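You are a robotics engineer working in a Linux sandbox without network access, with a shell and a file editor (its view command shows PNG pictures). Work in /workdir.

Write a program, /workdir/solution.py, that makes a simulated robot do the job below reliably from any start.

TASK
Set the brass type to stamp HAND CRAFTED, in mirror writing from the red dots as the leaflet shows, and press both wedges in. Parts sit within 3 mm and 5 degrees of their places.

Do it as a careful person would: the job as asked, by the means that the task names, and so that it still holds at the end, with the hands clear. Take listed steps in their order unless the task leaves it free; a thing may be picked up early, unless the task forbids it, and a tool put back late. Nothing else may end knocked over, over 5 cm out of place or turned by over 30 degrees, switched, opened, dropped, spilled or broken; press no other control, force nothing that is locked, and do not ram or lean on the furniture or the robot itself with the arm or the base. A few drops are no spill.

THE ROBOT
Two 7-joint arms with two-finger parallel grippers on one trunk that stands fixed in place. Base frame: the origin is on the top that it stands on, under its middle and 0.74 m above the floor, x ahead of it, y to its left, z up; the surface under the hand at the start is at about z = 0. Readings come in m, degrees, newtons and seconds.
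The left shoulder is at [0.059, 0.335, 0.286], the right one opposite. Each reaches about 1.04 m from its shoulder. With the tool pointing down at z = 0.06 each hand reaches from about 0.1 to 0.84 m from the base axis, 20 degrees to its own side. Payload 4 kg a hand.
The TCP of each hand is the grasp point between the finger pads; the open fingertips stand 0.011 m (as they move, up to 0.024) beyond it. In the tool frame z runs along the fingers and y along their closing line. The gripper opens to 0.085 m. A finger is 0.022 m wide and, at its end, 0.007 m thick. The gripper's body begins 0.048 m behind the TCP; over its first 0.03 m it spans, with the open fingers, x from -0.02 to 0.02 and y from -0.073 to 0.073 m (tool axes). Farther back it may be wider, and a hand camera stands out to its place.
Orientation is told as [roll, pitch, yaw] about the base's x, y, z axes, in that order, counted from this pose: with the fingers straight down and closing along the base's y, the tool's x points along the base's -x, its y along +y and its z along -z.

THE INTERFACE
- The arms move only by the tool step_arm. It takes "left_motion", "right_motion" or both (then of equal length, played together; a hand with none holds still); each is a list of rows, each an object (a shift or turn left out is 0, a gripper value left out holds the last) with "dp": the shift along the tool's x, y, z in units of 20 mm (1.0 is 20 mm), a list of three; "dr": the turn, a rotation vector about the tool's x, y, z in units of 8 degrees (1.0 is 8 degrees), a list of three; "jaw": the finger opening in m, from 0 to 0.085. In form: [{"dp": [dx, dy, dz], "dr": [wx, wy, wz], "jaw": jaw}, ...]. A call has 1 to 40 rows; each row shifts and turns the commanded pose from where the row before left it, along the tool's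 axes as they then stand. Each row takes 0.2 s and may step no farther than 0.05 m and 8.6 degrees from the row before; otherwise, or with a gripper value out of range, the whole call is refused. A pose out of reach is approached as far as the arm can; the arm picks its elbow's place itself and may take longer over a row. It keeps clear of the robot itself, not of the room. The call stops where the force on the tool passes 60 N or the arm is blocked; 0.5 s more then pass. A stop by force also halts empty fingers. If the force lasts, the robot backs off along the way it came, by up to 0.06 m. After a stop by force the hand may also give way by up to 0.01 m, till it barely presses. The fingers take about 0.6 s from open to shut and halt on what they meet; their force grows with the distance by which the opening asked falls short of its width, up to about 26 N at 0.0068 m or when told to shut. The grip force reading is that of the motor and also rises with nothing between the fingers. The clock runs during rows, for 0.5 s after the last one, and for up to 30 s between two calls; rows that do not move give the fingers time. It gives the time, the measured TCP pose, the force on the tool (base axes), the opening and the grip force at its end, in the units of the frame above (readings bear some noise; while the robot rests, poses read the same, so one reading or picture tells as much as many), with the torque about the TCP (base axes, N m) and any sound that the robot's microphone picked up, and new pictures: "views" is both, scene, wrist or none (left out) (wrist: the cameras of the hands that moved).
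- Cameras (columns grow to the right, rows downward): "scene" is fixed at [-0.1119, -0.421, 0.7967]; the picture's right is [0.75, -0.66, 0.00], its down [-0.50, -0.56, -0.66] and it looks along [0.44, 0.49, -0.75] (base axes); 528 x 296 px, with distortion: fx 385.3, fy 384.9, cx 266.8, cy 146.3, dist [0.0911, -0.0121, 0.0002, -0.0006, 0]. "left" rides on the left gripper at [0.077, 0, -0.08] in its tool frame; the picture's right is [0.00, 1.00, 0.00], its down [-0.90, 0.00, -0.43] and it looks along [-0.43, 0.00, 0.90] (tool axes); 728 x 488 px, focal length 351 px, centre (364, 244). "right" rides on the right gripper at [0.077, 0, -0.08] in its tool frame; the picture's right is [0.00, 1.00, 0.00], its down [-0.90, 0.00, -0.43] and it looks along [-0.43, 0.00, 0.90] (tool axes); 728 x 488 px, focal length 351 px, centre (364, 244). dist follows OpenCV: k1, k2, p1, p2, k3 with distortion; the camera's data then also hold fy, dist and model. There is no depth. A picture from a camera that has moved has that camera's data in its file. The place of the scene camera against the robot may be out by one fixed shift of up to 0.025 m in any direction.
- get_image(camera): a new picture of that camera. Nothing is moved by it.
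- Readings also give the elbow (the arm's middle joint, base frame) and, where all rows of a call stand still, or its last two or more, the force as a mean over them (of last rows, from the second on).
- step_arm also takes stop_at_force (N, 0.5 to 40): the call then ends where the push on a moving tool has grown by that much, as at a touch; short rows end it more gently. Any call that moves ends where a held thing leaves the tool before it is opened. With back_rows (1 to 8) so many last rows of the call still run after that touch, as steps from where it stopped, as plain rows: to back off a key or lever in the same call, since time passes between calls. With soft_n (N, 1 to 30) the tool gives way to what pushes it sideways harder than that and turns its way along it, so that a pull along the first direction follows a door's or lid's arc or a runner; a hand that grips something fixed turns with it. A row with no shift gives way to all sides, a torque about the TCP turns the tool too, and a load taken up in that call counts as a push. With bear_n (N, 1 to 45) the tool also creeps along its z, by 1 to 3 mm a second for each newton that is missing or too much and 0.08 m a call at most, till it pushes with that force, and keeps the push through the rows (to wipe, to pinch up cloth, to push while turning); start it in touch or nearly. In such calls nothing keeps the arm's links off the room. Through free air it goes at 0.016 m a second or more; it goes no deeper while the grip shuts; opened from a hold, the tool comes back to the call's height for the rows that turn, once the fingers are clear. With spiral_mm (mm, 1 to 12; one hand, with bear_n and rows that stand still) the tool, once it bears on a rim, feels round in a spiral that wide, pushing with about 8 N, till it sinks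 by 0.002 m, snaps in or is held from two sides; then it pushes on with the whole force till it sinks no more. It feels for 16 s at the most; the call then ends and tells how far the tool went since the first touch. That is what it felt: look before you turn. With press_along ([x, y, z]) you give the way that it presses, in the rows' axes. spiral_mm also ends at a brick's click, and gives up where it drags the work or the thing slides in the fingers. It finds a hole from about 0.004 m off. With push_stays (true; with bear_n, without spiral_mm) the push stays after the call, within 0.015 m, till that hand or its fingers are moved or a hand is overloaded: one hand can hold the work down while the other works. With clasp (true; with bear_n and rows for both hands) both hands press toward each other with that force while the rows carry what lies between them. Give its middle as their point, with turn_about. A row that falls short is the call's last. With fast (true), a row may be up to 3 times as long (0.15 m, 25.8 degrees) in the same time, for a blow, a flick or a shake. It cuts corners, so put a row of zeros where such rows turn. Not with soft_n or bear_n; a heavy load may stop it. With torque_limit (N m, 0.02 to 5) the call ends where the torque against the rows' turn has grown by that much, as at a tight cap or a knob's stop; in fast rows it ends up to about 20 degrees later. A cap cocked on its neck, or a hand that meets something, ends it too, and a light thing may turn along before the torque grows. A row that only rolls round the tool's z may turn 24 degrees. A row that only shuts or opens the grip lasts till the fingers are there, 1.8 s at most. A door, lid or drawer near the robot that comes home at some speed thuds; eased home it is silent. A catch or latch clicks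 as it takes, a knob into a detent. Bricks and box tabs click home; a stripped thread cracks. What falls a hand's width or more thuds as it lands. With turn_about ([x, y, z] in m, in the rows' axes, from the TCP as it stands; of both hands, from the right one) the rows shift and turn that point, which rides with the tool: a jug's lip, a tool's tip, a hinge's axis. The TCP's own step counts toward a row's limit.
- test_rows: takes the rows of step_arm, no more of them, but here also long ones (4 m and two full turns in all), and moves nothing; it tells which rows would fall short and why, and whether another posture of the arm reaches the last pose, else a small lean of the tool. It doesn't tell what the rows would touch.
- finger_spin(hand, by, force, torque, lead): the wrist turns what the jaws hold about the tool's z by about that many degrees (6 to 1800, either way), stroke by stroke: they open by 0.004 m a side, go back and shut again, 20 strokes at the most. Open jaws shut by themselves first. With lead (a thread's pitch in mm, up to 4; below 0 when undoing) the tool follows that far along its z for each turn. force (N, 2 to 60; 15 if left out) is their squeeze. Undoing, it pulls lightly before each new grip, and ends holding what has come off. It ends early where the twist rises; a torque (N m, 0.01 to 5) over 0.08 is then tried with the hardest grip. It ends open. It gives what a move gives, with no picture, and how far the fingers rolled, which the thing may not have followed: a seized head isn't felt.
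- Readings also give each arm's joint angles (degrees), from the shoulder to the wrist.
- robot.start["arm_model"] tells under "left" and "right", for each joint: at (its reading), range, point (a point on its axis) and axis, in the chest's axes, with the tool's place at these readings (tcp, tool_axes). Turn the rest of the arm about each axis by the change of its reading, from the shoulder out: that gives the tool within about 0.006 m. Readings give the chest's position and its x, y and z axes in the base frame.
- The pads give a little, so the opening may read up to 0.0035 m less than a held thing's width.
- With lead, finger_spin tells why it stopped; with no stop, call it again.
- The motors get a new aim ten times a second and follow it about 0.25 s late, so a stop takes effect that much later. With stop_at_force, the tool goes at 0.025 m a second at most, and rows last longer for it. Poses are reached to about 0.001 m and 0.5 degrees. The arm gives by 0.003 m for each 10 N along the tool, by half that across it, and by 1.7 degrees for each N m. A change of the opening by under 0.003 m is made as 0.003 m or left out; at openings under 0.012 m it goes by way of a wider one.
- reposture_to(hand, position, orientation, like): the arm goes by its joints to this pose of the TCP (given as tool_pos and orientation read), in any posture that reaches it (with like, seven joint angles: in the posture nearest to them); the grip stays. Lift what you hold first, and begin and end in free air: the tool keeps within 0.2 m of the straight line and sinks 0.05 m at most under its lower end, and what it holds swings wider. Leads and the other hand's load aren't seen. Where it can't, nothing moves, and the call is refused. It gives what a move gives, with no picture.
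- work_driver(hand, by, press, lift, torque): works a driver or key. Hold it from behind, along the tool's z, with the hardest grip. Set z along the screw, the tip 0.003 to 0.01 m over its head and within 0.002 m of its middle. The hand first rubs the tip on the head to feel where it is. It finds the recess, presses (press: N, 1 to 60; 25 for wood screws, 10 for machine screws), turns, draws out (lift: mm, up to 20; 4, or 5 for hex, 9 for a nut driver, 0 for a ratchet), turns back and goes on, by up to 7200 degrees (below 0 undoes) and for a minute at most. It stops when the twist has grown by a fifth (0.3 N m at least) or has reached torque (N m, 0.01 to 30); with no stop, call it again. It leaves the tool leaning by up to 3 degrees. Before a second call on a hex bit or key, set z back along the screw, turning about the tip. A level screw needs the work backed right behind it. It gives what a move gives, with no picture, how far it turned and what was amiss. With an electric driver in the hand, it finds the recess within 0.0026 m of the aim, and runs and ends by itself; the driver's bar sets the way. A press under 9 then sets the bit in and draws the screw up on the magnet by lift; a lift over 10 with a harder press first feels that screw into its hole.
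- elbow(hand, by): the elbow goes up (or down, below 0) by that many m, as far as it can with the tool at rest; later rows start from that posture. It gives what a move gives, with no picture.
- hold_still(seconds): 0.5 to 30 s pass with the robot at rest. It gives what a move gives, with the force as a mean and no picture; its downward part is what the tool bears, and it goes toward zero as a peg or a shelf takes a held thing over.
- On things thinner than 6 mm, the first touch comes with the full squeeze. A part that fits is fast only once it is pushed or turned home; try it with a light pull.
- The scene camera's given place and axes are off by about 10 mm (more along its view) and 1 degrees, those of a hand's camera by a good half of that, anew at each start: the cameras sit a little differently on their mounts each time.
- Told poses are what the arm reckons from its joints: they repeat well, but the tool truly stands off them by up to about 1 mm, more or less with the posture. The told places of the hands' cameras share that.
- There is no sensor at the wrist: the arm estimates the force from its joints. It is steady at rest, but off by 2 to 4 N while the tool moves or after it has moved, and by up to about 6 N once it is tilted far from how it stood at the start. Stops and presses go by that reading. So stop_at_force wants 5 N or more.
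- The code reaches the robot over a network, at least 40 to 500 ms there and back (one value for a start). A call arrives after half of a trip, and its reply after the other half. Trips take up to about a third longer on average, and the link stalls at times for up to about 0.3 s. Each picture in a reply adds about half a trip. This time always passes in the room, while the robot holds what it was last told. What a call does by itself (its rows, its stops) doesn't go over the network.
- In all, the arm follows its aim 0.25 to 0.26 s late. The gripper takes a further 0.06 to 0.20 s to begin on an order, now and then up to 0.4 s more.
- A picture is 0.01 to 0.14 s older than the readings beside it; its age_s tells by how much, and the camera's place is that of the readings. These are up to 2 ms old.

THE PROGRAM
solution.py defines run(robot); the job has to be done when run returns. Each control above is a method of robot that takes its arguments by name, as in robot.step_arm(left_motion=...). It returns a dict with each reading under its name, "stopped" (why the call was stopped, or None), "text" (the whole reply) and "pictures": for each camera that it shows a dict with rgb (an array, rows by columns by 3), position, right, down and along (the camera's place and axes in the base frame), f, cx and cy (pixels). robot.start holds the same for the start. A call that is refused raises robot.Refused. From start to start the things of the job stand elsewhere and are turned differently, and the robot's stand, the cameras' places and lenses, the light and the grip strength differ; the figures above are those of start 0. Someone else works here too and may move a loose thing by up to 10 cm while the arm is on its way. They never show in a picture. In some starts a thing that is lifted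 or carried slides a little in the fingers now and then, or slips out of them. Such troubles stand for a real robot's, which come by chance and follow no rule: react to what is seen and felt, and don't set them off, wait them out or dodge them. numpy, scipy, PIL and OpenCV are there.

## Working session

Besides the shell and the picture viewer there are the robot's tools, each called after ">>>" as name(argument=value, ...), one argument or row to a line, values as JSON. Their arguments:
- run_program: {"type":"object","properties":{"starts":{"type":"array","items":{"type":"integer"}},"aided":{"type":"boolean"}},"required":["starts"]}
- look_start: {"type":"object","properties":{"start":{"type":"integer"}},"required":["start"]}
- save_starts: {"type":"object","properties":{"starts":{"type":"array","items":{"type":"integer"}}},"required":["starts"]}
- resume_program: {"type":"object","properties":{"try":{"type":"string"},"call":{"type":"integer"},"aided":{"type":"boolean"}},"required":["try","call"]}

Start 0 reads:
time: 0.0
left_tool_pos: [0.4185, 0.1914, 0.2666]
left_orientation: [0.0, 0.0, 0.0]
left_wrist_force: [0.0, 0.0, 0.0]
left_torque: [0.0, 0.0, 0.0]
left_opening: 0.0851
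left_grip_force: 0.0
left_joint angles: [-6.0, 16.1, -34.6, 98.6, 9.8, 68.3, 148.8]
left_elbow: [0.1719, 0.348, 0.6912]
right_tool_pos: [0.531, -0.23, 0.232]
right_orientation: [0.0, 0.0, 0.0]
right_wrist_force: [0.0, 0.0, 0.0]
right_torque: [0.0, 0.0, 0.0]
right_opening: 0.0851
right_grip_force: 0.1
right_joint angles: [-20.3, 38.4, -56.7, 84.0, 32.5, 75.2, 140.9]
right_elbow: [0.2981, -0.427, 0.6191]
chest position: [-0.0, 0.0, 0.286]
chest axes: [[1.0, 0.0004, 0.0], [-0.0004, 1.0, 0.0], [0.0, 0.0, 1.0]]
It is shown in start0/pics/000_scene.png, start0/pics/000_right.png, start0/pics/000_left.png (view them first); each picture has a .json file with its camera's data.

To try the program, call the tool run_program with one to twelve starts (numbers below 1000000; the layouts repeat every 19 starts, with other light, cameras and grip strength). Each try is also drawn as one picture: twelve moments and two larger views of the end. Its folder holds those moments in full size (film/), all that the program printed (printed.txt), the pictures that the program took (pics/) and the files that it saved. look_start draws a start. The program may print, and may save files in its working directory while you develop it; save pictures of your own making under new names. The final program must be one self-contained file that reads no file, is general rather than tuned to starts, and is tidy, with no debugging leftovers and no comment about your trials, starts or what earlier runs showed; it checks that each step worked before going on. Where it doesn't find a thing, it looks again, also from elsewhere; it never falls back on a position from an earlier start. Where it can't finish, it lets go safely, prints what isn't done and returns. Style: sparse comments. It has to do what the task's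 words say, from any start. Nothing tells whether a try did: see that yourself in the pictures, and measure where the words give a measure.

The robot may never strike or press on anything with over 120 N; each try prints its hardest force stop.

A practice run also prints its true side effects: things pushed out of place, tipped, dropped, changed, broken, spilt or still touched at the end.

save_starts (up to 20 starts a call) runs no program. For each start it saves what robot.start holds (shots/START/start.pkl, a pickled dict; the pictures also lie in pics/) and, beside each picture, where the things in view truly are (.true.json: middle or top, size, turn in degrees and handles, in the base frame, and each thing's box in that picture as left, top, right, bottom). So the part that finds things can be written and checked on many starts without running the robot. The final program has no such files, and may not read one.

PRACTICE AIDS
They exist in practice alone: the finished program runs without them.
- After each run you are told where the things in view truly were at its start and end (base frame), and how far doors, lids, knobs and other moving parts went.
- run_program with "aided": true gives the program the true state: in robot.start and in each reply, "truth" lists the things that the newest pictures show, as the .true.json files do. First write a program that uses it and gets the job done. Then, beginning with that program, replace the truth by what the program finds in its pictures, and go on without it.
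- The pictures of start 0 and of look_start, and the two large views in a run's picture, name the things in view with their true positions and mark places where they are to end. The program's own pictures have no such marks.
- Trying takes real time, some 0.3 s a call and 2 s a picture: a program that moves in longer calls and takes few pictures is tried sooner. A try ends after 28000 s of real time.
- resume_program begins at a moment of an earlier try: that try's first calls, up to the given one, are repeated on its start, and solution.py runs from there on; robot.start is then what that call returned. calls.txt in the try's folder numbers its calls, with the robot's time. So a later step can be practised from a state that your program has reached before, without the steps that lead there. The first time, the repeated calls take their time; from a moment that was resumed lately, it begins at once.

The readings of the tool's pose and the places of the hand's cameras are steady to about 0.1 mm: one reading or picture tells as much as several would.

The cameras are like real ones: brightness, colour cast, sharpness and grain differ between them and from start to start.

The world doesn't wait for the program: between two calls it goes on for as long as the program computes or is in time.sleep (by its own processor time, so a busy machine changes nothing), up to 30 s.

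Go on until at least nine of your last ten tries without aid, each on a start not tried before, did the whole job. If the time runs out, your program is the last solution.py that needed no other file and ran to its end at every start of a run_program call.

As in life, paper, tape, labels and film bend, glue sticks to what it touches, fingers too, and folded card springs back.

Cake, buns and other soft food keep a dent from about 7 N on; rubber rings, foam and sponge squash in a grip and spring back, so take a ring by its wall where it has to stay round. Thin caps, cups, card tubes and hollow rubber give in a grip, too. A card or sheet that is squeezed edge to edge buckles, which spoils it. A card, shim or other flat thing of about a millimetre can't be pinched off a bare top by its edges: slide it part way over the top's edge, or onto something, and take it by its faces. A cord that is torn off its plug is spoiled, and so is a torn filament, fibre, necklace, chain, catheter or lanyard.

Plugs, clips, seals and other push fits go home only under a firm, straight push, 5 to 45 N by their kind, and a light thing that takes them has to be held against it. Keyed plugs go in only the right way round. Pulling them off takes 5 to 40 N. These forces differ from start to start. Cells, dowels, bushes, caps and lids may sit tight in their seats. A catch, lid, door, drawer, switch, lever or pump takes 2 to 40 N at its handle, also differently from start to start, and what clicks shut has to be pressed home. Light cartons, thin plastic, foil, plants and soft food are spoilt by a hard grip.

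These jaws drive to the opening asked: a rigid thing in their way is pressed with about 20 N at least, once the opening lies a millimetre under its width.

```bash
cd /workdir; ls -laR . | head -50; cat start0/pics/*.json; nproc; free -g; python3 -c "import sys, cv2, numpy, scipy; print(sys.version, cv2.__version__, numpy.__version__, scipy.__version__)"
```

```text
.:
total 16
drwxr-xr-x  4 agent agent 4096 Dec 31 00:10 .
drwxr-xr-x 22 root  root  4096 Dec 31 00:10 ..
drwxr-xr-x  2 agent agent 4096 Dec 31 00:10 pics
drwxr-xr-x  3 agent agent 4096 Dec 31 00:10 start0

./pics:
total 8
drwxr-xr-x 2 agent agent 4096 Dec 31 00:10 .
drwxr-xr-x 4 agent agent 4096 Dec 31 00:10 ..

./start0:
total 12
drwxr-xr-x 3 agent agent 4096 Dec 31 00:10 .
drwxr-xr-x 4 agent agent 4096 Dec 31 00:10 ..
drwxr-xr-x 2 agent agent 4096 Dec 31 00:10 pics

./start0/pics:
total 1248
drwxr-xr-x 2 agent agent   4096 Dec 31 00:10 .
drwxr-xr-x 3 agent agent   4096 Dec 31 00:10 ..
-rw-r--r-- 1 agent agent    192 Jan  1  1970 000_left.json
-rw-r--r-- 1 agent agent 475691 Jan  1  1970 000_left.png
-rw-r--r-- 1 agent agent    196 Jan  1  1970 000_right.json
-rw-r--r-- 1 agent agent 529413 Jan  1  1970 000_right.png
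-rw-r--r-- 1 agent agent    277 Jan  1  1970 000_scene.json
-rw-r--r-- 1 agent agent 241776 Jan  1  1970 000_scene.png
{"position": [0.3421, 0.1915, 0.3465], "right": [-0.0015, 1.0, 0.001], "down": [0.9024, 0.0009, 0.431], "along": [0.431, 0.0015, -0.9024], "f": 351.4, "cx": 364.0, "cy": 244.0, "age_s": 0.027}{"position": [0.4531, -0.2304, 0.3123], "right": [-0.0025, 1.0, 0.0001], "down": [0.9025, 0.0022, 0.4306], "along": [0.4306, 0.0011, -0.9025], "f": 351.4, "cx": 364.0, "cy": 244.0, "age_s": 0.032}{"position": [-0.1119, -0.421, 0.7967], "right": [0.7489, -0.6627, 0.0], "down": [-0.498, -0.5628, -0.6597], "along": [0.4372, 0.4941, -0.7515], "f": 385.3, "cx": 266.8, "cy": 146.3, "fy": 384.9, "dist": [0.0911, -0.0121, 0.0002, -0.0006, 0], "model": "radial", "age_s": 0.072}2
               total        used        free      shared  buff/cache   available
Mem:               3           0           3           0           0           3
Swap:              0           0           0
3.13.15 (main, Aug  5 2026, 12:25:43) [GCC 15.3.0] 4.12.0 2.3.5 1.16.1
```

View /workdir/start0/pics/000_scene.png

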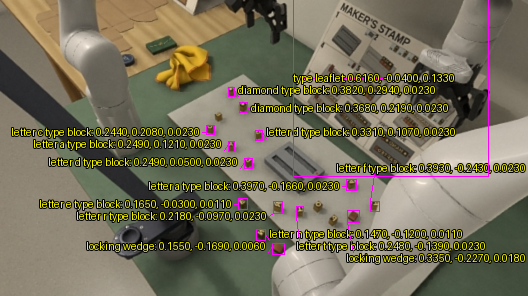

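View /workdir/start0/pics/000_right.png

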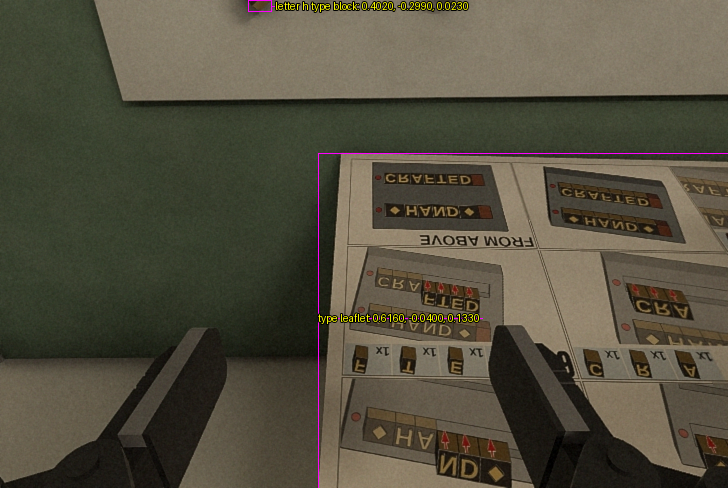

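View /workdir/start0/pics/000_left.png

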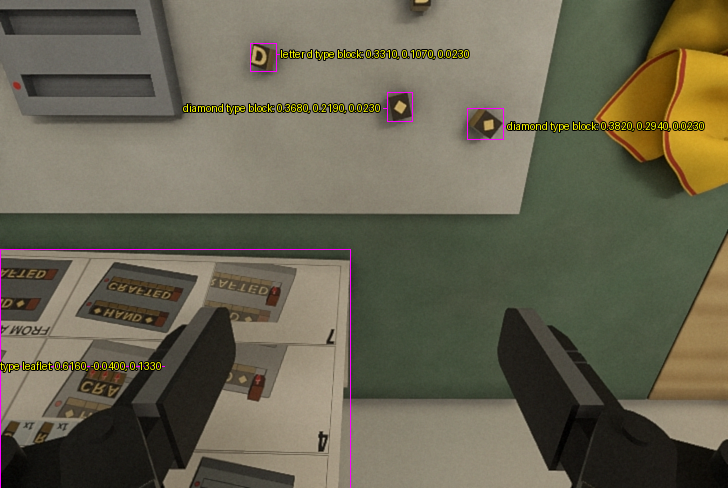

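>>> save_starts(
  starts=[0,1,2,3,4,5,6,7,8,9,10,11,12,13,14,15,16,17,18],
)

```text
shots/0: start.pkl, pics/000_scene.true.json, pics/000_right.true.json, pics/000_left.true.json
shots/1: start.pkl, pics/000_scene.true.json, pics/000_right.true.json, pics/000_left.true.json
shots/2: start.pkl, pics/000_scene.true.json, pics/000_right.true.json, pics/000_left.true.json
shots/3: start.pkl, pics/000_scene.true.json, pics/000_right.true.json, pics/000_left.true.json
shots/4: start.pkl, pics/000_scene.true.json, pics/000_right.true.json, pics/000_left.true.json
shots/5: start.pkl, pics/000_scene.true.json, pics/000_right.true.json, pics/000_left.true.json
shots/6: start.pkl, pics/000_scene.true.json, pics/000_right.true.json, pics/000_left.true.json
shots/7: start.pkl, pics/000_scene.true.json, pics/000_right.true.json, pics/000_left.true.json
shots/8: start.pkl, pics/000_scene.true.json, pics/000_right.true.json, pics/000_left.true.json
shots/9: start.pkl, pics/000_scene.true.json, pics/000_right.true.json, pics/000_left.true.json
shots/10: start.pkl, pics/000_scene.true.json, pics/000_right.true.json, pics/000_left.true.json
shots/11: start.pkl, pics/000_scene.true.json, pics/000_right.true.json, pics/000_left.true.json
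shots/12: start.pkl, pics/000_scene.true.json, pics/000_right.true.json, pics/000_left.true.json
shots/13: start.pkl, pics/000_scene.true.json, pics/000_right.true.json, pics/000_left.true.json
shots/14: start.pkl, pics/000_scene.true.json, pics/000_right.true.json, pics/000_left.true.json
shots/15: start.pkl, pics/000_scene.true.json, pics/000_right.true.json, pics/000_left.true.json
shots/16: start.pkl, pics/000_scene.true.json, pics/000_right.true.json, pics/000_left.true.json
shots/17: start.pkl, pics/000_scene.true.json, pics/000_right.true.json, pics/000_left.true.json
shots/18: start.pkl, pics/000_scene.true.json, pics/000_right.true.json, pics/000_left.true.json
```

```bash
cd /workdir; ls -R shots/0; cat shots/0/pics/*.true.json; python3 -c "
import pickle
d=pickle.load(open('shots/0/start.pkl','rb'))
for k,v in d.items():
    if k=='pictures':
        for c,p in v.items(): print(c,{a:(b.shape if hasattr(b,'shape') else b) for a,b in p.items()})
    else: print(k,repr(v))
"
```

```text
shots/0:
pics
start.pkl

shots/0/pics:
000_left.json
000_left.png
000_left.true.json
000_right.json
000_right.png
000_right.true.json
000_scene.json
000_scene.png
000_scene.true.json
{"time_s": 0.0, "things": [{"name": "diamond type block", "centre": [0.368, 0.219, 0.023], "size": [0.019, 0.016, 0.022], "yaw": 14.0, "tilt": 0, "foot_top_z": [0.012, 0.034], "box": [387, 92, 412, 121]}, {"name": "letter h type block", "centre": [0.402, -0.299, 0.023], "size": [0.013, 0.016, 0.022], "yaw": 125.0, "tilt": 0, "foot_top_z": [0.012, 0.034]}, {"name": "letter a type block", "centre": [0.249, 0.121, 0.023], "size": [0.014, 0.016, 0.022], "yaw": -37.0, "tilt": 0, "foot_top_z": [0.012, 0.034]}, {"name": "letter n type block", "centre": [0.147, -0.12, 0.011], "size": [0.013, 0.016, 0.022],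 "yaw": 15.0, "tilt": 0, "foot_top_z": [0.0, 0.022]}, {"name": "letter d type block", "centre": [0.331, 0.107, 0.023], "size": [0.013, 0.016, 0.022], "yaw": -108.0, "tilt": 0, "foot_top_z": [0.012, 0.034], "box": [250, 43, 276, 71]}, {"name": "diamond type block", "centre": [0.382, 0.294, 0.023], "size": [0.019, 0.016, 0.022], "yaw": 57.0, "tilt": 0, "foot_top_z": [0.012, 0.034], "box": [467, 108, 503, 139]}, {"name": "letter c type block", "centre": [0.244, 0.208, 0.023], "size": [0.014, 0.016, 0.022], "yaw": -143.0, "tilt": 0, "foot_top_z": [0.012, 0.034]}, {"name": "letter r type block", "centre": [0.218, -0.097, 0.023], "size": [0.014, 0.016, 0.022], "yaw": 29.0, "tilt": 0, "foot_top_z": [0.012, 0.034]}, {"name": "letter a type block", "centre": [0.397, -0.166, 0.023], "size": [0.014, 0.016, 0.022], "yaw": 79.0, "tilt": 0, "foot_top_z": [0.012, 0.034]}, {"name": "letter f type block", "centre": [0.393, -0.243, 0.023], "size": [0.012, 0.016, 0.022], "yaw": -130.0, "tilt": 0, "foot_top_z": [0.012, 0.034]}, {"name": "letter t type block", "centre": [0.248, -0.139, 0.023], "size": [0.013, 0.016, 0.022], "yaw": 146.0, "tilt": 0, "foot_top_z": [0.012, 0.034]}, {"name": "letter e type block", "centre": [0.165, -0.03, 0.011], "size": [0.012, 0.016, 0.022], "yaw": 175.0, "tilt": 0, "foot_top_z": [0.0, 0.022]}, {"name": "letter d type block", "centre": [0.249, 0.05, 0.023], "size": [0.013, 0.016, 0.022], "yaw": -86.0, "tilt": 0, "foot_top_z": [0.012, 0.034]}, {"name": "locking wedge", "centre": [0.335, -0.227, 0.018], "size": [0.012, 0.016, 0.021], "yaw": -170.0, "tilt": 90, "foot_top_z": [0.012, 0.024]}, {"name": "locking wedge", "centre": [0.155, -0.169, 0.006], "size": [0.012, 0.016, 0.021], "yaw": -73.0, "tilt": 90, "foot_top_z": [0.0, 0.012]}, {"name": "type leaflet", "centre":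 [0.616, -0.04, 0.133], "size": [0.42, 0.193, 0.265], "yaw": -92.0, "tilt": 0, "foot_top_z": [0.0, 0.265], "box": [0, 249, 350, 488]}]}{"time_s": 0.0, "things": [{"name": "diamond type block", "centre": [0.368, 0.219, 0.023], "size": [0.019, 0.016, 0.022], "yaw": 14.0, "tilt": 0, "foot_top_z": [0.012, 0.034]}, {"name": "letter h type block", "centre": [0.402, -0.299, 0.023], "size": [0.013, 0.016, 0.022], "yaw": 125.0, "tilt": 0, "foot_top_z": [0.012, 0.034], "box": [248, 0, 271, 11]}, {"name": "letter a type block", "centre": [0.249, 0.121, 0.023], "size": [0.014, 0.016, 0.022], "yaw": -37.0, "tilt": 0, "foot_top_z": [0.012, 0.034]}, {"name": "letter n type block", "centre": [0.147, -0.12, 0.011], "size": [0.013, 0.016, 0.022], "yaw": 15.0, "tilt": 0, "foot_top_z": [0.0, 0.022]}, {"name": "letter d type block", "centre": [0.331, 0.107, 0.023], "size": [0.013, 0.016, 0.022], "yaw": -108.0, "tilt": 0, "foot_top_z": [0.012, 0.034]}, {"name": "diamond type block", "centre": [0.382, 0.294, 0.023], "size": [0.019, 0.016, 0.022], "yaw": 57.0, "tilt": 0, "foot_top_z": [0.012, 0.034]}, {"name": "letter c type block", "centre": [0.244, 0.208, 0.023], "size": [0.014, 0.016, 0.022], "yaw": -143.0, "tilt": 0, "foot_top_z": [0.012, 0.034]}, {"name": "letter r type block", "centre": [0.218, -0.097, 0.023], "size": [0.014, 0.016, 0.022], "yaw": 29.0, "tilt": 0, "foot_top_z": [0.012, 0.034]}, {"name": "letter a type block", "centre": [0.397, -0.166, 0.023], "size": [0.014, 0.016, 0.022], "yaw": 79.0, "tilt": 0, "foot_top_z": [0.012, 0.034]}, {"name": "letter f type block", "centre": [0.393, -0.243, 0.023], "size": [0.012, 0.016, 0.022], "yaw": -130.0, "tilt": 0, "foot_top_z": [0.012, 0.034]}, {"name": "letter t type block", "centre": [0.248, -0.139, 0.023], "size": [0.013, 0.016, 0.022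], "yaw": 146.0, "tilt": 0, "foot_top_z": [0.012, 0.034]}, {"name": "letter e type block", "centre": [0.165, -0.03, 0.011], "size": [0.012, 0.016, 0.022], "yaw": 175.0, "tilt": 0, "foot_top_z": [0.0, 0.022]}, {"name": "letter d type block", "centre": [0.249, 0.05, 0.023], "size": [0.013, 0.016, 0.022], "yaw": -86.0, "tilt": 0, "foot_top_z": [0.012, 0.034]}, {"name": "locking wedge", "centre": [0.335, -0.227, 0.018], "size": [0.012, 0.016, 0.021], "yaw": -170.0, "tilt": 90, "foot_top_z": [0.012, 0.024]}, {"name": "locking wedge", "centre": [0.155, -0.169, 0.006], "size": [0.012, 0.016, 0.021], "yaw": -73.0, "tilt": 90, "foot_top_z": [0.0, 0.012]}, {"name": "type leaflet", "centre": [0.616, -0.04, 0.133], "size": [0.42, 0.193, 0.265], "yaw": -92.0, "tilt": 0, "foot_top_z": [0.0, 0.265], "box": [318, 153, 728, 488]}]}{"time_s": 0.0, "things": [{"name": "diamond type block", "centre": [0.368, 0.219, 0.023], "size": [0.019, 0.016, 0.022], "yaw": 14.0, "tilt": 0, "foot_top_z": [0.012, 0.034], "box": [239, 102, 247, 112]}, {"name": "letter h type block", "centre": [0.402, -0.299, 0.023], "size": [0.013, 0.016, 0.022], "yaw": 125.0, "tilt": 0, "foot_top_z": [0.012, 0.034]}, {"name": "letter a type block", "centre": [0.249, 0.121, 0.023], "size": [0.014, 0.016, 0.022], "yaw": -37.0, "tilt": 0, "foot_top_z": [0.012, 0.034], "box": [228, 141, 234, 151]}, {"name": "letter n type block", "centre": [0.147, -0.12, 0.011], "size": [0.013, 0.016, 0.022], "yaw": 15.0, "tilt": 0, "foot_top_z": [0.0, 0.022], "box": [256, 229, 265, 240]}, {"name": "letter d type block", "centre": [0.331, 0.107, 0.023], "size": [0.013, 0.016, 0.022], "yaw": -108.0, "tilt": 0, "foot_top_z": [0.012, 0.034], "box": [255, 130, 262, 140]}, {"name": "diamond type block", "centre": [0.382, 0.294, 0.023], "size": [0.019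, 0.016, 0.022], "yaw": 57.0, "tilt": 0, "foot_top_z": [0.012, 0.034], "box": [228, 87, 234, 96]}, {"name": "letter c type block", "centre": [0.244, 0.208, 0.023], "size": [0.014, 0.016, 0.022], "yaw": -143.0, "tilt": 0, "foot_top_z": [0.012, 0.034], "box": [206, 125, 214, 134]}, {"name": "letter r type block", "centre": [0.218, -0.097, 0.023], "size": [0.014, 0.016, 0.022], "yaw": 29.0, "tilt": 0, "foot_top_z": [0.012, 0.034], "box": [273, 201, 282, 213]}, {"name": "letter a type block", "centre": [0.397, -0.166, 0.023], "size": [0.014, 0.016, 0.022], "yaw": 79.0, "tilt": 0, "foot_top_z": [0.012, 0.034], "box": [346, 179, 356, 190]}, {"name": "letter f type block", "centre": [0.393, -0.243, 0.023], "size": [0.012, 0.016, 0.022], "yaw": -130.0, "tilt": 0, "foot_top_z": [0.012, 0.034], "box": [370, 201, 379, 211]}, {"name": "letter t type block", "centre": [0.248, -0.139, 0.023], "size": [0.013, 0.016, 0.022], "yaw": 146.0, "tilt": 0, "foot_top_z": [0.012, 0.034], "box": [296, 206, 303, 217]}, {"name": "letter e type block", "centre": [0.165, -0.03, 0.011], "size": [0.012, 0.016, 0.022], "yaw": 175.0, "tilt": 0, "foot_top_z": [0.0, 0.022], "box": [238, 198, 247, 209]}, {"name": "letter d type block", "centre": [0.249, 0.05, 0.023], "size": [0.013, 0.016, 0.022], "yaw": -86.0, "tilt": 0, "foot_top_z": [0.012, 0.034], "box": [244, 158, 252, 168]}, {"name": "locking wedge", "centre": [0.335, -0.227, 0.018], "size": [0.012, 0.016, 0.021], "yaw": -170.0, "tilt": 90, "foot_top_z": [0.012, 0.024], "box": [347, 210, 359, 222]}, {"name": "locking wedge", "centre": [0.155, -0.169, 0.006], "size": [0.012, 0.016, 0.021], "yaw": -73.0, "tilt": 90, "foot_top_z": [0.0, 0.012], "box": [272, 243, 284, 254]}, {"name": "type leaflet", "centre": [0.616, -0.04, 0.133], "size": [0.42, 0.193, 0.265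], "yaw": -92.0, "tilt": 0, "foot_top_z": [0.0, 0.265], "box": [293, -5, 488, 176]}]}stopped None
text 'time: 0.0\nleft_tool_pos: [0.4185, 0.1914, 0.2666]\nleft_orientation: [0.0, 0.0, 0.0]\nleft_wrist_force: [0.0, 0.0, 0.0]\nleft_torque: [0.0, 0.0, 0.0]\nleft_opening: 0.0851\nleft_grip_force: 0.0\nleft_joint angles: [-6.0, 16.1, -34.6, 98.6, 9.8, 68.3, 148.8]\nleft_elbow: [0.1719, 0.348, 0.6912]\nright_tool_pos: [0.531, -0.23, 0.232]\nright_orientation: [0.0, 0.0, 0.0]\nright_wrist_force: [0.0, 0.0, 0.0]\nright_torque: [0.0, 0.0, 0.0]\nright_opening: 0.0851\nright_grip_force: 0.1\nright_joint angles: [-20.3, 38.4, -56.7, 84.0, 32.5, 75.2, 140.9]\nright_elbow: [0.2981, -0.427, 0.6191]\nchest position: [-0.0, 0.0, 0.286]\nchest axes: [[1.0, 0.0004, 0.0], [-0.0004, 1.0, 0.0], [0.0, 0.0, 1.0]]'
time 0.0
left_tool_pos [0.4185, 0.1914, 0.2666]
left_orientation [0.0, 0.0, 0.0]
left_wrist_force [0.0, 0.0, 0.0]
left_torque [0.0, 0.0, 0.0]
left_opening 0.0851
left_grip_force 0.0
left_joint angles [-6.0, 16.1, -34.6, 98.6, 9.8, 68.3, 148.8]
left_elbow [0.1719, 0.348, 0.6912]
right_tool_pos [0.531, -0.23, 0.232]
right_orientation [0.0, 0.0, 0.0]
right_wrist_force [0.0, 0.0, 0.0]
right_torque [0.0, 0.0, 0.0]
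right_opening 0.0851
right_grip_force 0.1
right_joint angles [-20.3, 38.4, -56.7, 84.0, 32.5, 75.2, 140.9]
right_elbow [0.2981, -0.427, 0.6191]
chest position [-0.0, 0.0, 0.286]
chest axes [[1.0, 0.0004, 0.0], [-0.0004, 1.0, 0.0], [0.0, 0.0, 1.0]]
scene {'position': (3,), 'right': (3,), 'down': (3,), 'along': (3,), 'f': 385.3, 'cx': 266.8, 'cy': 146.3, 'fy': 384.9, 'dist': (5,), 'model': 'radial', 'age_s': 0.072, 'rgb': (296, 528, 3)}
right {'position': (3,), 'right': (3,), 'down': (3,), 'along': (3,), 'f': 351.4, 'cx': 364.0, 'cy': 244.0, 'age_s': 0.032, 'rgb': (488, 728, 3)}
left {'position': (3,), 'right': (3,), 'down': (3,), 'along': (3,), 'f': 351.4, 'cx': 364.0, 'cy': 244.0, 'age_s': 0.027, 'rgb': (488, 728, 3)}
arm_model {'left': {'at': [-6.0, 16.08, -34.64, 98.63, 9.78, 68.33, 148.83], 'range': [[-175.0, 175.0], [-126.0, 126.0], [-175.0, 175.0], [2.0, 145.0], [-175.0, 175.0], [-117.0, 117.0], [-175.0, 175.0]], 'point': [[0.06, 0.33, -0.1283], [0.0594, 0.3353, 0.0], [0.1167, 0.3478, 0.2022], [0.1717, 0.3483, 0.4053], [0.3345, 0.2423, 0.3293], [0.4186, 0.1912, 0.2902], [0.4185, 0.1911, 0.1228]], 'axis': [[0.0, 0.0, -1.0], [-0.1045, 0.9945, 0.0], [0.2754, 0.029, 0.9609], [0.4572, 0.8753, -0.1574], [0.7948, -0.4816, -0.3694], [0.5184, 0.8552, 0.0004], [0.0001, 0.0004, -1.0]], 'slides': [False, False, False, False, False, False, False], 'tcp': [0.4185, 0.1912, -0.0193], 'tool_axes': [[-1.0, 0.0009, -0.0001], [0.0009, 1.0, 0.0004], [0.0001, 0.0004, -1.0]]}, 'right': {'at': [-20.27, 38.39, -56.73, 84.0, 32.51, 75.16, 140.89], 'range': [[-175.0, 175.0], [-126.0, 126.0], [-175.0, 175.0], [2.0, 145.0], [-175.0, 175.0], [-117.0, 117.0], [-175.0, 175.0]], 'point': [[0.06, -0.33, -0.1283], [0.0581, -0.335, 0.0], [0.1785, -0.3863, 0.1649], [0.2983, -0.4268, 0.3332], [0.452, -0.295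, 0.2829], [0.5313, -0.2303, 0.2557], [0.5311, -0.2303, 0.0883]], 'axis': [[0.0, 0.0, 1.0], [0.3464, 0.9381, 0.0], [-0.5825, 0.2151, -0.7839], [-0.4248, 0.7416, 0.5192], [-0.7501, -0.6094, 0.2568], [-0.6307, 0.7761, -0.0004], [0.0003, 0.0007, 1.0]], 'slides': [False, False, False, False, False, False, False], 'tcp': [0.5311, -0.2304, -0.0538], 'tool_axes': [[-1.0, 0.0002, 0.0003], [0.0002, 1.0, -0.0007], [-0.0003, -0.0007, -1.0]]}}
```

```bash
cd /workdir; mkdir -p dev; cat > dev/mont.py <<'E'
import sys, cv2, numpy as np
def mont(files, cols, scale=1.0):
    ims=[cv2.imread(f) if isinstance(f,str) else f for f in files]
    ims=[cv2.resize(i,None,fx=scale,fy=scale,interpolation=cv2.INTER_AREA if scale<1 else cv2.INTER_CUBIC) for i in ims]
    h=max(i.shape[0] for i in ims); w=max(i.shape[1] for i in ims)
    rows=(len(ims)+cols-1)//cols
    out=np.zeros((rows*h,cols*w,3),np.uint8)
    for k,i in enumerate(ims):
        r,c=divmod(k,cols); out[r*h:r*h+i.shape[0],c*w:c*w+i.shape[1]]=i
    return out
if __name__=='__main__':
    cv2.imwrite(sys.argv[1],mont(sys.argv[4:],int(sys.argv[2]),float(sys.argv[3])))
E
python3 dev/mont.py dev/m.png 3 1 $(for i in 0 1 2 3 4 5 6 7 8 9 10 11; do echo shots/$i/pics/000_scene.png; done)
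python3 - <<'E'
import json,pickle
for s in range(19):
    t=json.load(open(f'/workdir/shots/{s}/pics/000_scene.true.json'))['things']
    d=pickle.load(open(f'/workdir/shots/{s}/start.pkl','rb'))
    print(s,d['left_tool_pos'],d['right_tool_pos'],d['chest position'],d['pictures']['left']['f'],d['pictures']['right']['f'])
    print('   ',' '.join(f"{(x['name'].split()[1] if x['name'].startswith('letter') else x['name'][:3])}({x['centre'][0]*1000:.0f},{x['centre'][1]*1000:.0f},{x['foot_top_z'][0]*1000:.0f}{',T%d'%x['tilt'] if x['tilt'] else ''})" for x in t))
E
```

```text
0 [0.4185, 0.1914, 0.2666] [0.531, -0.23, 0.232] [-0.0, 0.0, 0.286] 351.4 351.4
    dia(368,219,12) h(402,-299,12) a(249,121,12) n(147,-120,0) d(331,107,12) dia(382,294,12) c(244,208,12) r(218,-97,12) a(397,-166,12) f(393,-243,12) t(248,-139,12) e(165,-30,0) d(249,50,12) loc(335,-227,12,T90) loc(155,-169,0,T90) typ(616,-40,0)
1 [0.4303, 0.1632, 0.2768] [0.5102, -0.1867, 0.232] [0.0, 0.0, 0.2858] 351.4 351.4
    dia(200,195,12) a(167,34,0) n(223,-225,12) d(165,-67,0,T90) dia(252,284,12) c(240,212,12) r(229,-37,12) a(297,106,12) t(194,-178,12) e(173,143,0) d(239,31,12) loc(328,-109,12,T90) loc(202,108,12,T90) typ(621,7,0) p(290,-156,12) typ(330,15,12)
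2 [0.4292, 0.1653, 0.2591] [0.4999, -0.2136, 0.2657] [0.0001, 0.0001, 0.2858] 351.4 351.4
    dia(447,239,12) h(425,-185,12) a(413,7,12) n(217,-77,0,T90) d(304,86,12) dia(390,267,12) c(373,229,12) r(450,-218,12) a(383,56,12) f(213,-263,0) t(445,-331,12) e(293,-84,12) d(302,-203,12) loc(390,-236,12,T90) loc(295,-255,12,T90) b(340,182,12)
3 [0.4203, 0.6236, 0.3129] [0.375, 0.0291, 0.2543] [-0.0001, -0.0, 0.2858] 351.4 351.4
    dia(342,360,12) h(273,-227,12) a(193,70,12) n(293,-25,12) d(155,31,12) dia(252,391,12) c(289,374,12) r(129,-47,0) a(354,181,12) f(359,58,12) t(117,83,0,T90) e(346,-89,12) d(189,202,12) loc(192,19,12,T90) loc(279,239,12,T90) typ(559,26,0)
4 [0.4399, 0.133, 0.2673] [0.3358, -0.169, 0.3627] [-0.0, 0.0001, 0.2857] 351.4 351.4
    dia(339,286,12) h(305,-348,12) a(245,-174,12) n(403,-124,12) d(269,55,12) dia(319,207,12) c(221,206,12) r(272,-353,12) a(175,106,0) f(439,-263,12) t(244,-69,12) e(211,-67,12) d(386,-218,12) loc(260,109,12,T90) loc(142,-114,0,T90) b(290,232,12)
5 [0.3448, 0.304, 0.3536] [0.3704, -0.0612, 0.3142] [-0.0, 0.0001, 0.2857] 351.4 351.4
    dia(241,228,12) h(294,-272,12) a(273,191,12) n(353,-195,12) d(283,-115,12) dia(445,315,12) c(380,272,12) r(266,-217,12) a(429,-90,12) f(374,104,12) t(204,1,0) e(226,-94,0) d(221,45,0,T90) loc(205,157,0,T90) loc(399,-88,12,T90) o(340,-108,12)
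6 [0.2923, 0.2367, 0.3305] [0.367, -0.0806, 0.3253] [0.0, -0.0, 0.2857] 351.4 351.4
    dia(428,283,12) h(403,-218,12) a(462,170,12) n(453,-89,12) d(466,106,12) dia(421,422,12) c(339,257,12) r(216,43,0,T90) a(261,237,12) f(212,-127,0,T90) t(518,-215,12) e(210,107,0) d(213,163,0) loc(430,-25,12,T90) loc(193,27,0,T90) o(340,-58,12)
7 [0.4522, 0.3018, 0.27] [0.4303, -0.1623, 0.3001] [-0.0001, -0.0, 0.2858] 351.4 351.4
    dia(341,254,12) h(198,-118,12) a(409,114,12) n(180,-295,0) d(401,-163,12) dia(225,181,12) c(268,167,12) r(297,-338,12) a(197,-74,12) f(312,91,12) t(449,-285,12) e(387,-212,12) d(146,30,0) loc(397,-67,12,T90) loc(360,54,12,T90) typ(594,-62,0)
8 [0.3464, 0.3025, 0.3559] [0.3748, -0.0327, 0.3006] [0.0, 0.0, 0.2857] 351.4 351.4
    dia(307,406,12) h(249,-67,12) a(174,192,0) n(198,-188,12) d(304,201,12) dia(332,342,12) c(176,241,0,T90) r(176,14,0) a(169,129,0,T90) f(223,-31,12) t(339,-106,12) e(163,57,0) d(226,34,12) loc(331,-219,12,T90) loc(206,204,12,T90) o(290,-58,12)
9 [0.3982, 0.2287, 0.3021] [0.4443, -0.1182, 0.2324] [-0.0, 0.0, 0.2859] 351.4 351.4
    dia(235,158,12) h(264,-315,12) a(177,-90,12) n(111,-148,0) d(340,108,12) dia(289,272,12) c(329,281,12) r(150,-197,12) a(270,138,12) f(124,-66,0) t(388,-297,12) e(197,92,12) d(168,53,12) loc(194,-246,12,T90) loc(162,-333,12,T90) typ(562,-30,0)
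10 [0.4096, 0.2087, 0.2693] [0.4401, -0.1341, 0.2322] [0.0001, -0.0001, 0.2857] 351.4 351.4
    dia(302,209,12) h(305,-276,12) a(269,109,12) n(181,-198,12) d(145,-61,12) dia(229,328,12) c(306,327,12) r(353,-7,12) a(158,156,12) f(204,-289,12) t(265,-275,12) e(111,-60,0) d(356,98,12) loc(197,91,12,T90) loc(147,91,12,T90) typ(569,12,0)
11 [0.3508, 0.1342, 0.3621] [0.3532, -0.1285, 0.3584] [-0.0, 0.0001, 0.2859] 351.4 351.4
    dia(279,214,12) h(456,-73,12) a(290,154,12) n(363,-229,12) d(311,22,12) dia(326,312,12) c(222,204,0) r(379,-131,12) a(272,-77,12) f(256,-289,12) t(219,55,0) e(392,-84,12) d(227,96,0) loc(204,-104,0,T90) loc(438,-202,12,T90) o(340,-108,12)
12 [0.5106, 0.1862, 0.2321] [0.4437, -0.3141, 0.2892] [-0.0001, 0.0001, 0.2859] 351.4 351.4
    dia(242,218,12) h(178,-131,0,T90) a(237,125,12) n(421,-280,12) d(166,-99,0) dia(337,279,12) c(397,311,12) r(212,-76,12) a(416,122,12) f(234,-246,12) t(370,-323,12) e(166,30,0) d(203,-188,12) loc(176,-37,0,T90) loc(228,-323,12,T90) typ(587,-51,0)
13 [0.4143, 0.1992, 0.2966] [0.4319, -0.1575, 0.2327] [-0.0, 0.0001, 0.2857] 351.4 351.4
    dia(285,321,12) h(289,-166,12) a(235,126,12) n(368,-103,12) d(101,-50,0) dia(292,276,12) c(89,25,0) r(362,-42,12) a(211,-181,12) f(386,-303,12) t(160,-296,12) e(288,182,12) d(213,23,12) loc(183,-75,12,T90) loc(278,-250,12,T90) typ(537,-105,0)
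14 [0.4813, 0.253, 0.2321] [0.4539, -0.0718, 0.2631] [-0.0, 0.0001, 0.2859] 351.4 351.4
    dia(438,199,12) h(423,-295,12) a(200,63,0) n(332,-266,12) d(209,-113,0) dia(251,197,12) c(404,226,12) r(480,-221,12) a(443,105,12) f(274,89,12) t(431,-71,12) e(400,176,12) d(390,130,12) loc(313,5,12,T90) loc(294,161,12,T90) b(340,282,12)
15 [0.4504, 0.0936, 0.3] [0.4584, -0.2915, 0.2871] [0.0001, -0.0001, 0.2858] 351.4 351.4
    dia(275,153,12) h(259,-332,12) a(291,-199,12) n(278,-168,12) d(315,8,12) dia(267,95,12) c(436,269,12) r(293,-100,12) a(257,59,12) f(465,-227,12) t(280,-261,12) e(362,73,12) d(417,-258,12) loc(213,68,0,T90) loc(332,-400,12,T90) p(340,-256,12)
16 [0.4248, 0.1766, 0.264] [0.4998, -0.2148, 0.3072] [-0.0001, -0.0001, 0.2857] 351.4 351.4
    dia(326,311,12) h(403,13,12) a(338,85,12) n(239,-244,12) d(227,21,12) dia(249,248,12) c(385,234,12) r(249,-200,12) a(192,65,12) f(246,-312,12) t(358,-333,12) e(209,-165,12) d(227,-50,12) loc(259,36,12,T90) loc(192,-121,12,T90) b(290,232,12)
17 [0.4501, 0.6025, 0.2595] [0.3745, 0.036, 0.2672] [0.0001, 0.0001, 0.2859] 351.4 351.4
    dia(295,456,12) h(212,68,12) a(418,98,12) n(171,51,0) d(215,23,12) dia(302,316,12) c(234,415,12) r(413,-15,12) a(401,176,12) f(174,155,0) t(359,-195,12) e(178,-109,0) d(215,-53,12) loc(371,-127,12,T90) loc(304,-183,12,T90) o(290,-8,12)
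18 [0.364, 0.0961, 0.3455] [0.4298, -0.1628, 0.2725] [-0.0, 0.0, 0.2858] 351.4 351.4
    dia(449,173,12) h(465,-249,12) a(304,25,12) n(218,-260,0) d(285,87,12) dia(309,145,12) c(397,230,12) r(226,-65,0) a(369,-196,12) f(208,-150,0) t(301,-322,12) e(288,-205,12) d(230,-7,0) loc(408,-220,12,T90) loc(257,-189,12,T90) typ(380,-85,12)
```

View /workdir/dev/m.png

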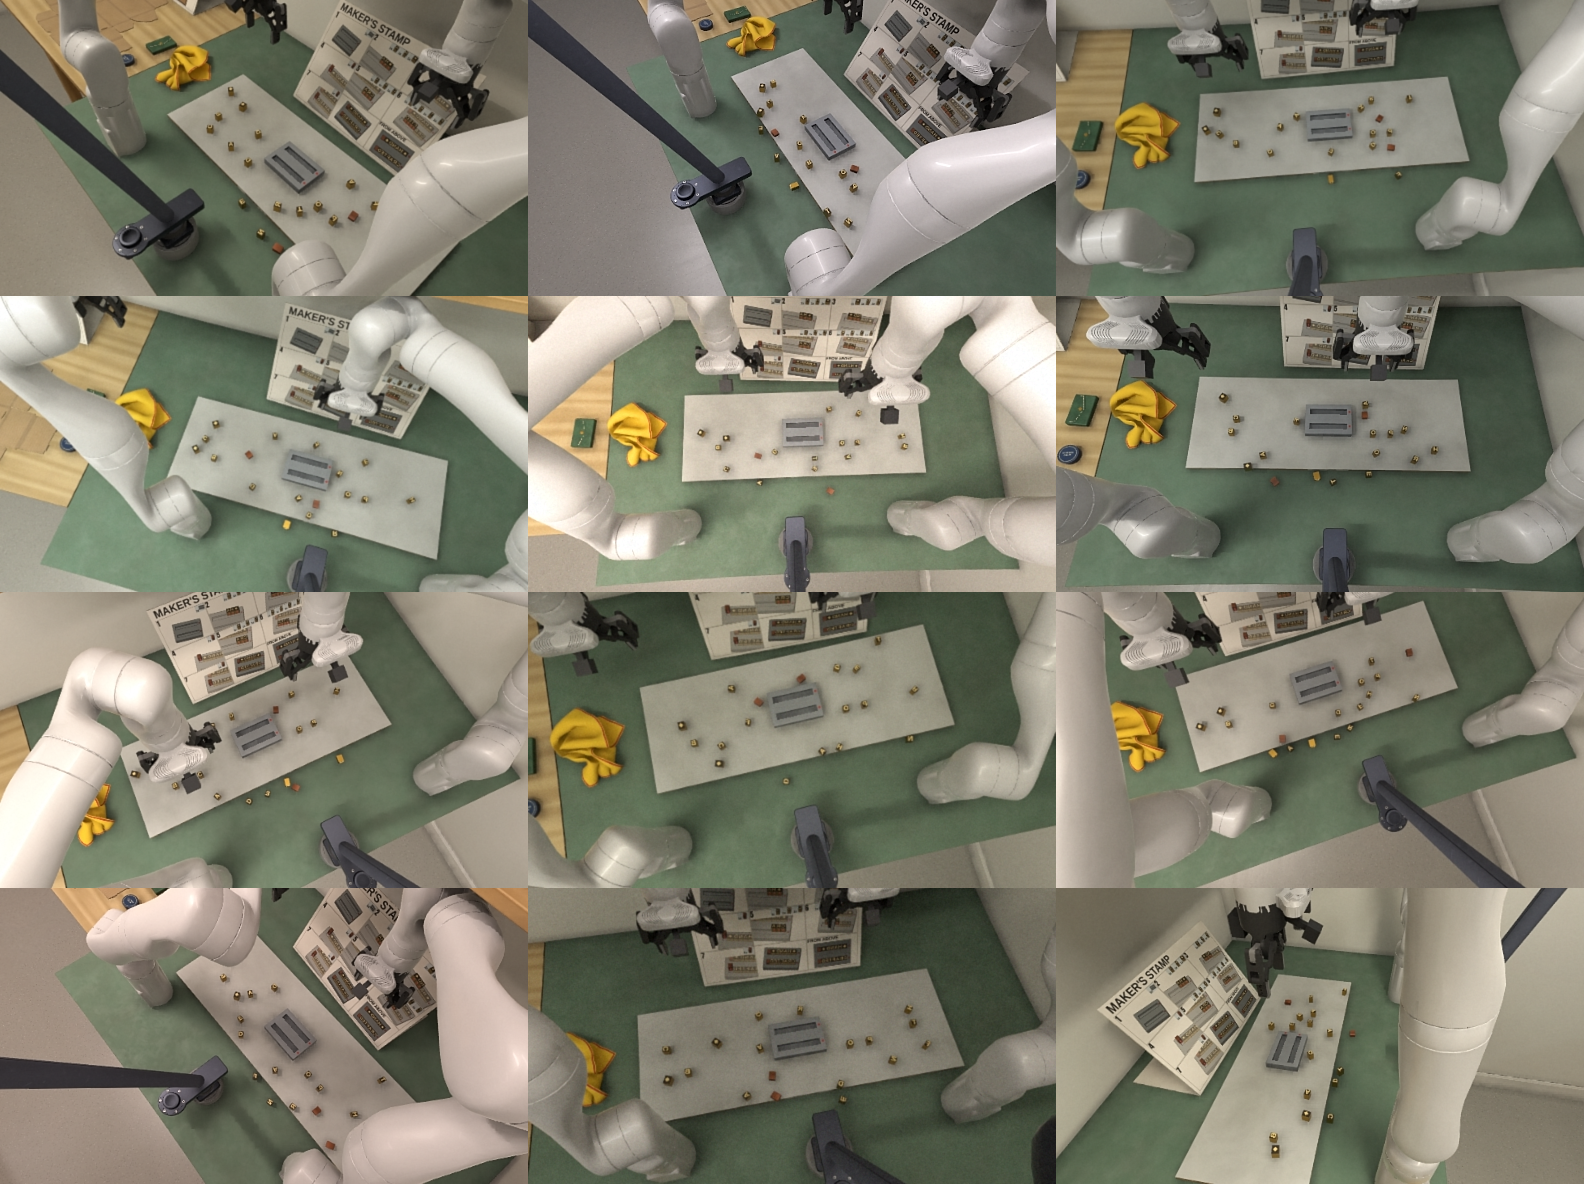

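```bash
cd /workdir; cat > dev/lib0.py <<'E'
import numpy as np, pickle, cv2
from scipy.spatial.transform import Rotation as Rot
R0=np.diag([-1.,1.,-1.])
def rpy2R(o): return Rot.from_euler('xyz',o,degrees=True).as_matrix()@R0
def R2rpy(R): return Rot.from_matrix(R@R0).as_euler('xyz',degrees=True)
class Bot:
    def __init__(s,robot):
        s.r=robot; s.last=robot.start; s.n=0
    def pose(s,h):
        return np.array(s.last[h+'_tool_pos']),rpy2R(s.last[h+'_orientation'])
    def rows(s,p0,Ra,p1,Rb,jaw=None,step=0.04,ang=8):
        rv=Rot.from_matrix(Ra.T@Rb).as_rotvec()
        n=max(1,int(np.ceil(max(np.linalg.norm(p1-p0)/step,np.degrees(np.linalg.norm(rv))/ang))))
        out=[];R=Ra
        for i in range(n):
            row={'dp':(R.T@(p1-p0)/n/0.02).tolist(),'dr':(np.degrees(rv)/n/8).tolist()}
            if jaw is not None: row['jaw']=jaw
            out.append(row); R=R@Rot.from_rotvec(rv/n).as_matrix()
        return out
    def go(s,h,p,R,jaw=None,step=0.04,**kw):
        p0,Ra=s.pose(h)
        rows=s.rows(p0,Ra,np.array(p,float),R,jaw,step)
        for i in range(0,len(rows),40):
            s.last=s.r.step_arm(**{h+'_motion':rows[i:i+40]},**kw)
        q,Q=s.pose(h)
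        print(h,'go',np.round(p,4),'err',np.round((q-p)*1000,1),np.round(np.degrees(Rot.from_matrix(Q@R.T).as_rotvec()),1),s.last['stopped'],s.last[h+'_joint angles'],s.last[h+'_wrist_force'],s.last['time'])
        return s.last
    def snap(s,cam,name=None):
        r=s.r.get_image(camera=cam)
        s.n+=1
        pickle.dump(r,open(f'snap_{s.n:03d}.pkl','wb'))
        return r
E
cat dev/lib0.py > solution.py; cat >> solution.py <<'E'
def run(robot):
    b=Bot(robot)
    print([m for m in dir(robot) if not m.startswith('_')])
    b.go('right',[0.35,-0.35,0.25],rpy2R([0,0,0]))
    # leaflet
    for y in (0.06,-0.04,-0.14):
        b.go('left',[0.42,y,0.27],rpy2R([0,-30,0]))
        r=b.snap('left')
    print(r.keys()); print(r['text'])
    for y in (0.08,-0.04,-0.16):
        b.go('left',[0.46,y,0.19],rpy2R([0,-30,0]))
        r=b.snap('left')
    b.go('left',[0.40,-0.03,0.19],rpy2R([0,0,0]))
    b.go('left',[0.34,-0.04,0.12],rpy2R([0,0,0])); b.snap('left')
    b.go('left',[0.34,-0.04,0.07],rpy2R([0,0,0])); b.snap('left')
    b.go('left',[0.28,-0.04,0.07],rpy2R([0,25,0])); b.snap('left')
    b.go('left',[0.28,0.1,0.10],rpy2R([0,25,0])); b.snap('left')
    b.go('left',[0.25,0.12,0.06],rpy2R([0,0,0])); b.snap('left')
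    b.go('left',[0.3,0.3,0.2],rpy2R([0,0,0]))
    b.go('right',[0.335,-0.227,0.06],rpy2R([0,0,0])); b.snap('right')
    b.go('right',[0.335,-0.227,0.06],rpy2R([0,0,60])); b.snap('right')
    b.go('right',[0.335,-0.227,0.06],rpy2R([0,0,-60])); b.snap('right')
    b.go('right',[0.27,-0.18,0.2],rpy2R([0,25,0])); b.snap('right')
E
```

```text
(no output)
```

>>> run_program(
  starts=[0],
  aided=true,
)

```text
start 0: the program ran to its end; ended at 36 s after 33 calls; force stops 0; side effects: none; picture: runs/002_start0/film.png
truly, at the start (base frame, m): diamond type block middle [0.368, 0.219, 0.023], turned 14.0 degrees; letter h type block middle [0.402, -0.299, 0.023], turned 125.0 degrees; letter a type block middle [0.249, 0.121, 0.023], turned -37.0 degrees; letter n type block middle [0.147, -0.12, 0.011], turned 15.0 degrees; letter d type block middle [0.331, 0.107, 0.023], turned -108.0 degrees; diamond type block middle [0.382, 0.294, 0.023], turned 57.0 degrees; letter c type block middle [0.244, 0.208, 0.023], turned -143.0 degrees; letter r type block middle [0.218, -0.097, 0.023], turned 29.0 degrees; letter a type block middle [0.397, -0.166, 0.023], turned 79.0 degrees; letter f type block middle [0.393, -0.243, 0.023], turned -130.0 degrees; letter t type block middle [0.248, -0.139, 0.023], turned 146.0 degrees; letter e type block middle [0.165, -0.03, 0.011], turned 175.0 degrees; letter d type block middle [0.249, 0.05, 0.023], turned -86.0 degrees; locking wedge middle [0.335, -0.227, 0.018], turned -170.0 degrees; locking wedge middle [0.155, -0.169, 0.006], turned -73.0 degrees; type leaflet middle [0.616, -0.04, 0.133], turned -92.0 degrees
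truly, at the end (base frame, m): diamond type block middle [0.368, 0.219, 0.023], turned 14.0 degrees; letter h type block middle [0.402, -0.299, 0.023], turned 125.0 degrees; letter a type block middle [0.249, 0.121, 0.023], turned -37.0 degrees; letter n type block middle [0.147, -0.12, 0.011], turned 15.0 degrees; letter d type block middle [0.331, 0.107, 0.023], turned -108.0 degrees; diamond type block middle [0.382, 0.294, 0.023], turned 57.0 degrees; letter c type block middle [0.244, 0.208, 0.023], turned -143.0 degrees; letter r type block middle [0.218, -0.097, 0.023], turned 29.0 degrees; letter a type block middle [0.397, -0.166, 0.023], turned 79.0 degrees; letter f type block middle [0.393, -0.243, 0.023], turned -130.0 degrees; letter t type block middle [0.248, -0.139, 0.023], turned 146.0 degrees; letter e type block middle [0.165, -0.03, 0.011], turned 175.0 degrees; letter d type block middle [0.249, 0.05, 0.023], turned -86.0 degrees; locking wedge middle [0.279, -0.274, 0.018], turned -171.0 degrees; locking wedge middle [0.155, -0.169, 0.006], turned -73.0 degrees; letter o type block middle [0.29, -0.158, 0.023], turned -90.0 degrees
0.2 -0.2] [ 0.  -0.1  0. ] None [-74.0, 13.1, -80.5, 114.8, 14.5, 63.6, 167.2] [1.9, 0.1, 0.1] 1.9
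left go [0.42 0.06 0.27] err [-0.6 -0.5 -0.2] [0.1 0.  0.1] None [34.7, 10.9, -21.1, 110.9, 39.6, 47.8, 100.6] [0.3, -1.2, -3.0] 3.4
left go [ 0.42 -0.04  0.27] err [0.5 1.6 0.3] [ 0.  -0.1  0. ] None [44.3, 21.6, -22.7, 96.7, 43.1, 57.2, 93.1] [-1.2, 0.1, -2.0] 5.4
left go [ 0.42 -0.14  0.27] err [-0.2 -1.6  0.2] [0.  0.1 0. ] None [53.2, 33.4, -22.6, 77.9, 44.7, 67.1, 91.9] [0.5, 0.1, 0.2] 6.7
dict_keys(['stopped', 'text', 'taken', 'truth', 'pictures'])
taken
left go [0.46 0.08 0.19] err [ 0.3 -0.9 -0.7] [-0.2  0.1 -0.1] None [31.7, 19.7, -17.3, 117.3, 54.1, 34.2, 89.6] [-1.9, -1.9, -0.4] 9.3
left go [ 0.46 -0.04  0.19] err [-0.4  1.4  0.5] [ 0.2 -0.2 -0.1] None [44.2, 29.7, -17.8, 100.4, 51.0, 46.3, 86.6] [-1.9, 0.0, -1.3] 11.3
left go [ 0.46 -0.16  0.19] err [ 0.  -1.  -0.4] [0.1 0.2 0.1] None [52.8, 42.1, -19.2, 77.2, 48.3, 59.1, 89.2] [1.5, 1.0, -2.4] 12.8
left go [ 0.4  -0.03  0.19] err [ 0.2 -0.3 -0.5] [-0.1 -0.1 -0. ] None [25.3, 35.9, -35.3, 86.0, 22.0, 65.0, 115.2] [-0.4, -0.7, -2.9] 15.2
left go [ 0.34 -0.04  0.12] err [0.4 0.9 1.3] [-0.2 -0.2 -0. ] None [31.1, 37.5, -33.4, 98.1, 25.3, 51.9, 105.1] [-1.3, -2.8, -1.4] 17.2
left go [ 0.34 -0.04  0.07] err [ 0.   0.  -1.2] [0.4 0.3 0.1] None [33.2, 42.7, -30.6, 100.0, 28.7, 45.8, 102.2] [0.1, -3.1, -1.0] 18.2
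left go [ 0.28 -0.04  0.07] err [0.1 0.3 0.5] [-0.2 -0.4 -0. ] None [22.8, 52.8, -41.0, 91.9, 13.4, 59.5, 116.8] [1.6, -0.3, -0.2] 19.7
left go [0.28 0.1  0.1 ] err [ 0.5  0.5 -0.1] [-0.2 -0.1 -0.1] None [3.4, 43.1, -45.0, 109.0, 13.8, 57.5, 126.3] [1.5, 0.6, -0.2] 21.2
left go [0.25 0.12 0.06] err [-0.3 -0.6 -0.5] [ 0.   0.4 -0.2] None [26.1, 28.8, -27.8, 134.5, 33.6, 23.4, 97.8] [-1.1, -0.7, -0.8] 22.7
left go [0.3 0.3 0.2] err [ 0.2 -0.4  1.2] [ 0.2 -0.2 -0.1] None [-34.7, 0.6, -41.5, 128.1, 0.7, 51.2, 172.8] [-0.6, -2.6, -3.5] 24.9
right go [ 0.335 -0.227  0.06 ] err [-0.4 -0.1 -0.4] [-0.1  0.1  0. ] None [-10.5, 33.4, -41.7, 132.6, 47.3, 29.9, 110.7] [0.7, -0.6, 0.9] 26.9
right go [ 0.335 -0.227  0.06 ] err [ 0.1 -0.5  0.9] [ 0.  -0.1  0.3] None [-20.3, 40.6, -57.5, 132.4, 59.5, 39.6, 157.9] [0.8, -1.2, 0.4] 29.1
right go [ 0.335 -0.227  0.06 ] err [ 0.2 -0.6 -1.3] [-0.1  0.3 -0.3] None [0.1, 29.3, -26.3, 132.7, 32.1, 24.2, 66.4] [1.0, 0.3, 0.2] 33.0
right go [ 0.27 -0.18  0.2 ] err [-0.8 -0.5  0.1] [ 0.5 -0.4 -0. ] None [-22.0, 34.3, -66.9, 111.1, 14.2, 73.0, 128.0] [2.4, -0.7, -0.5] 35.5
```

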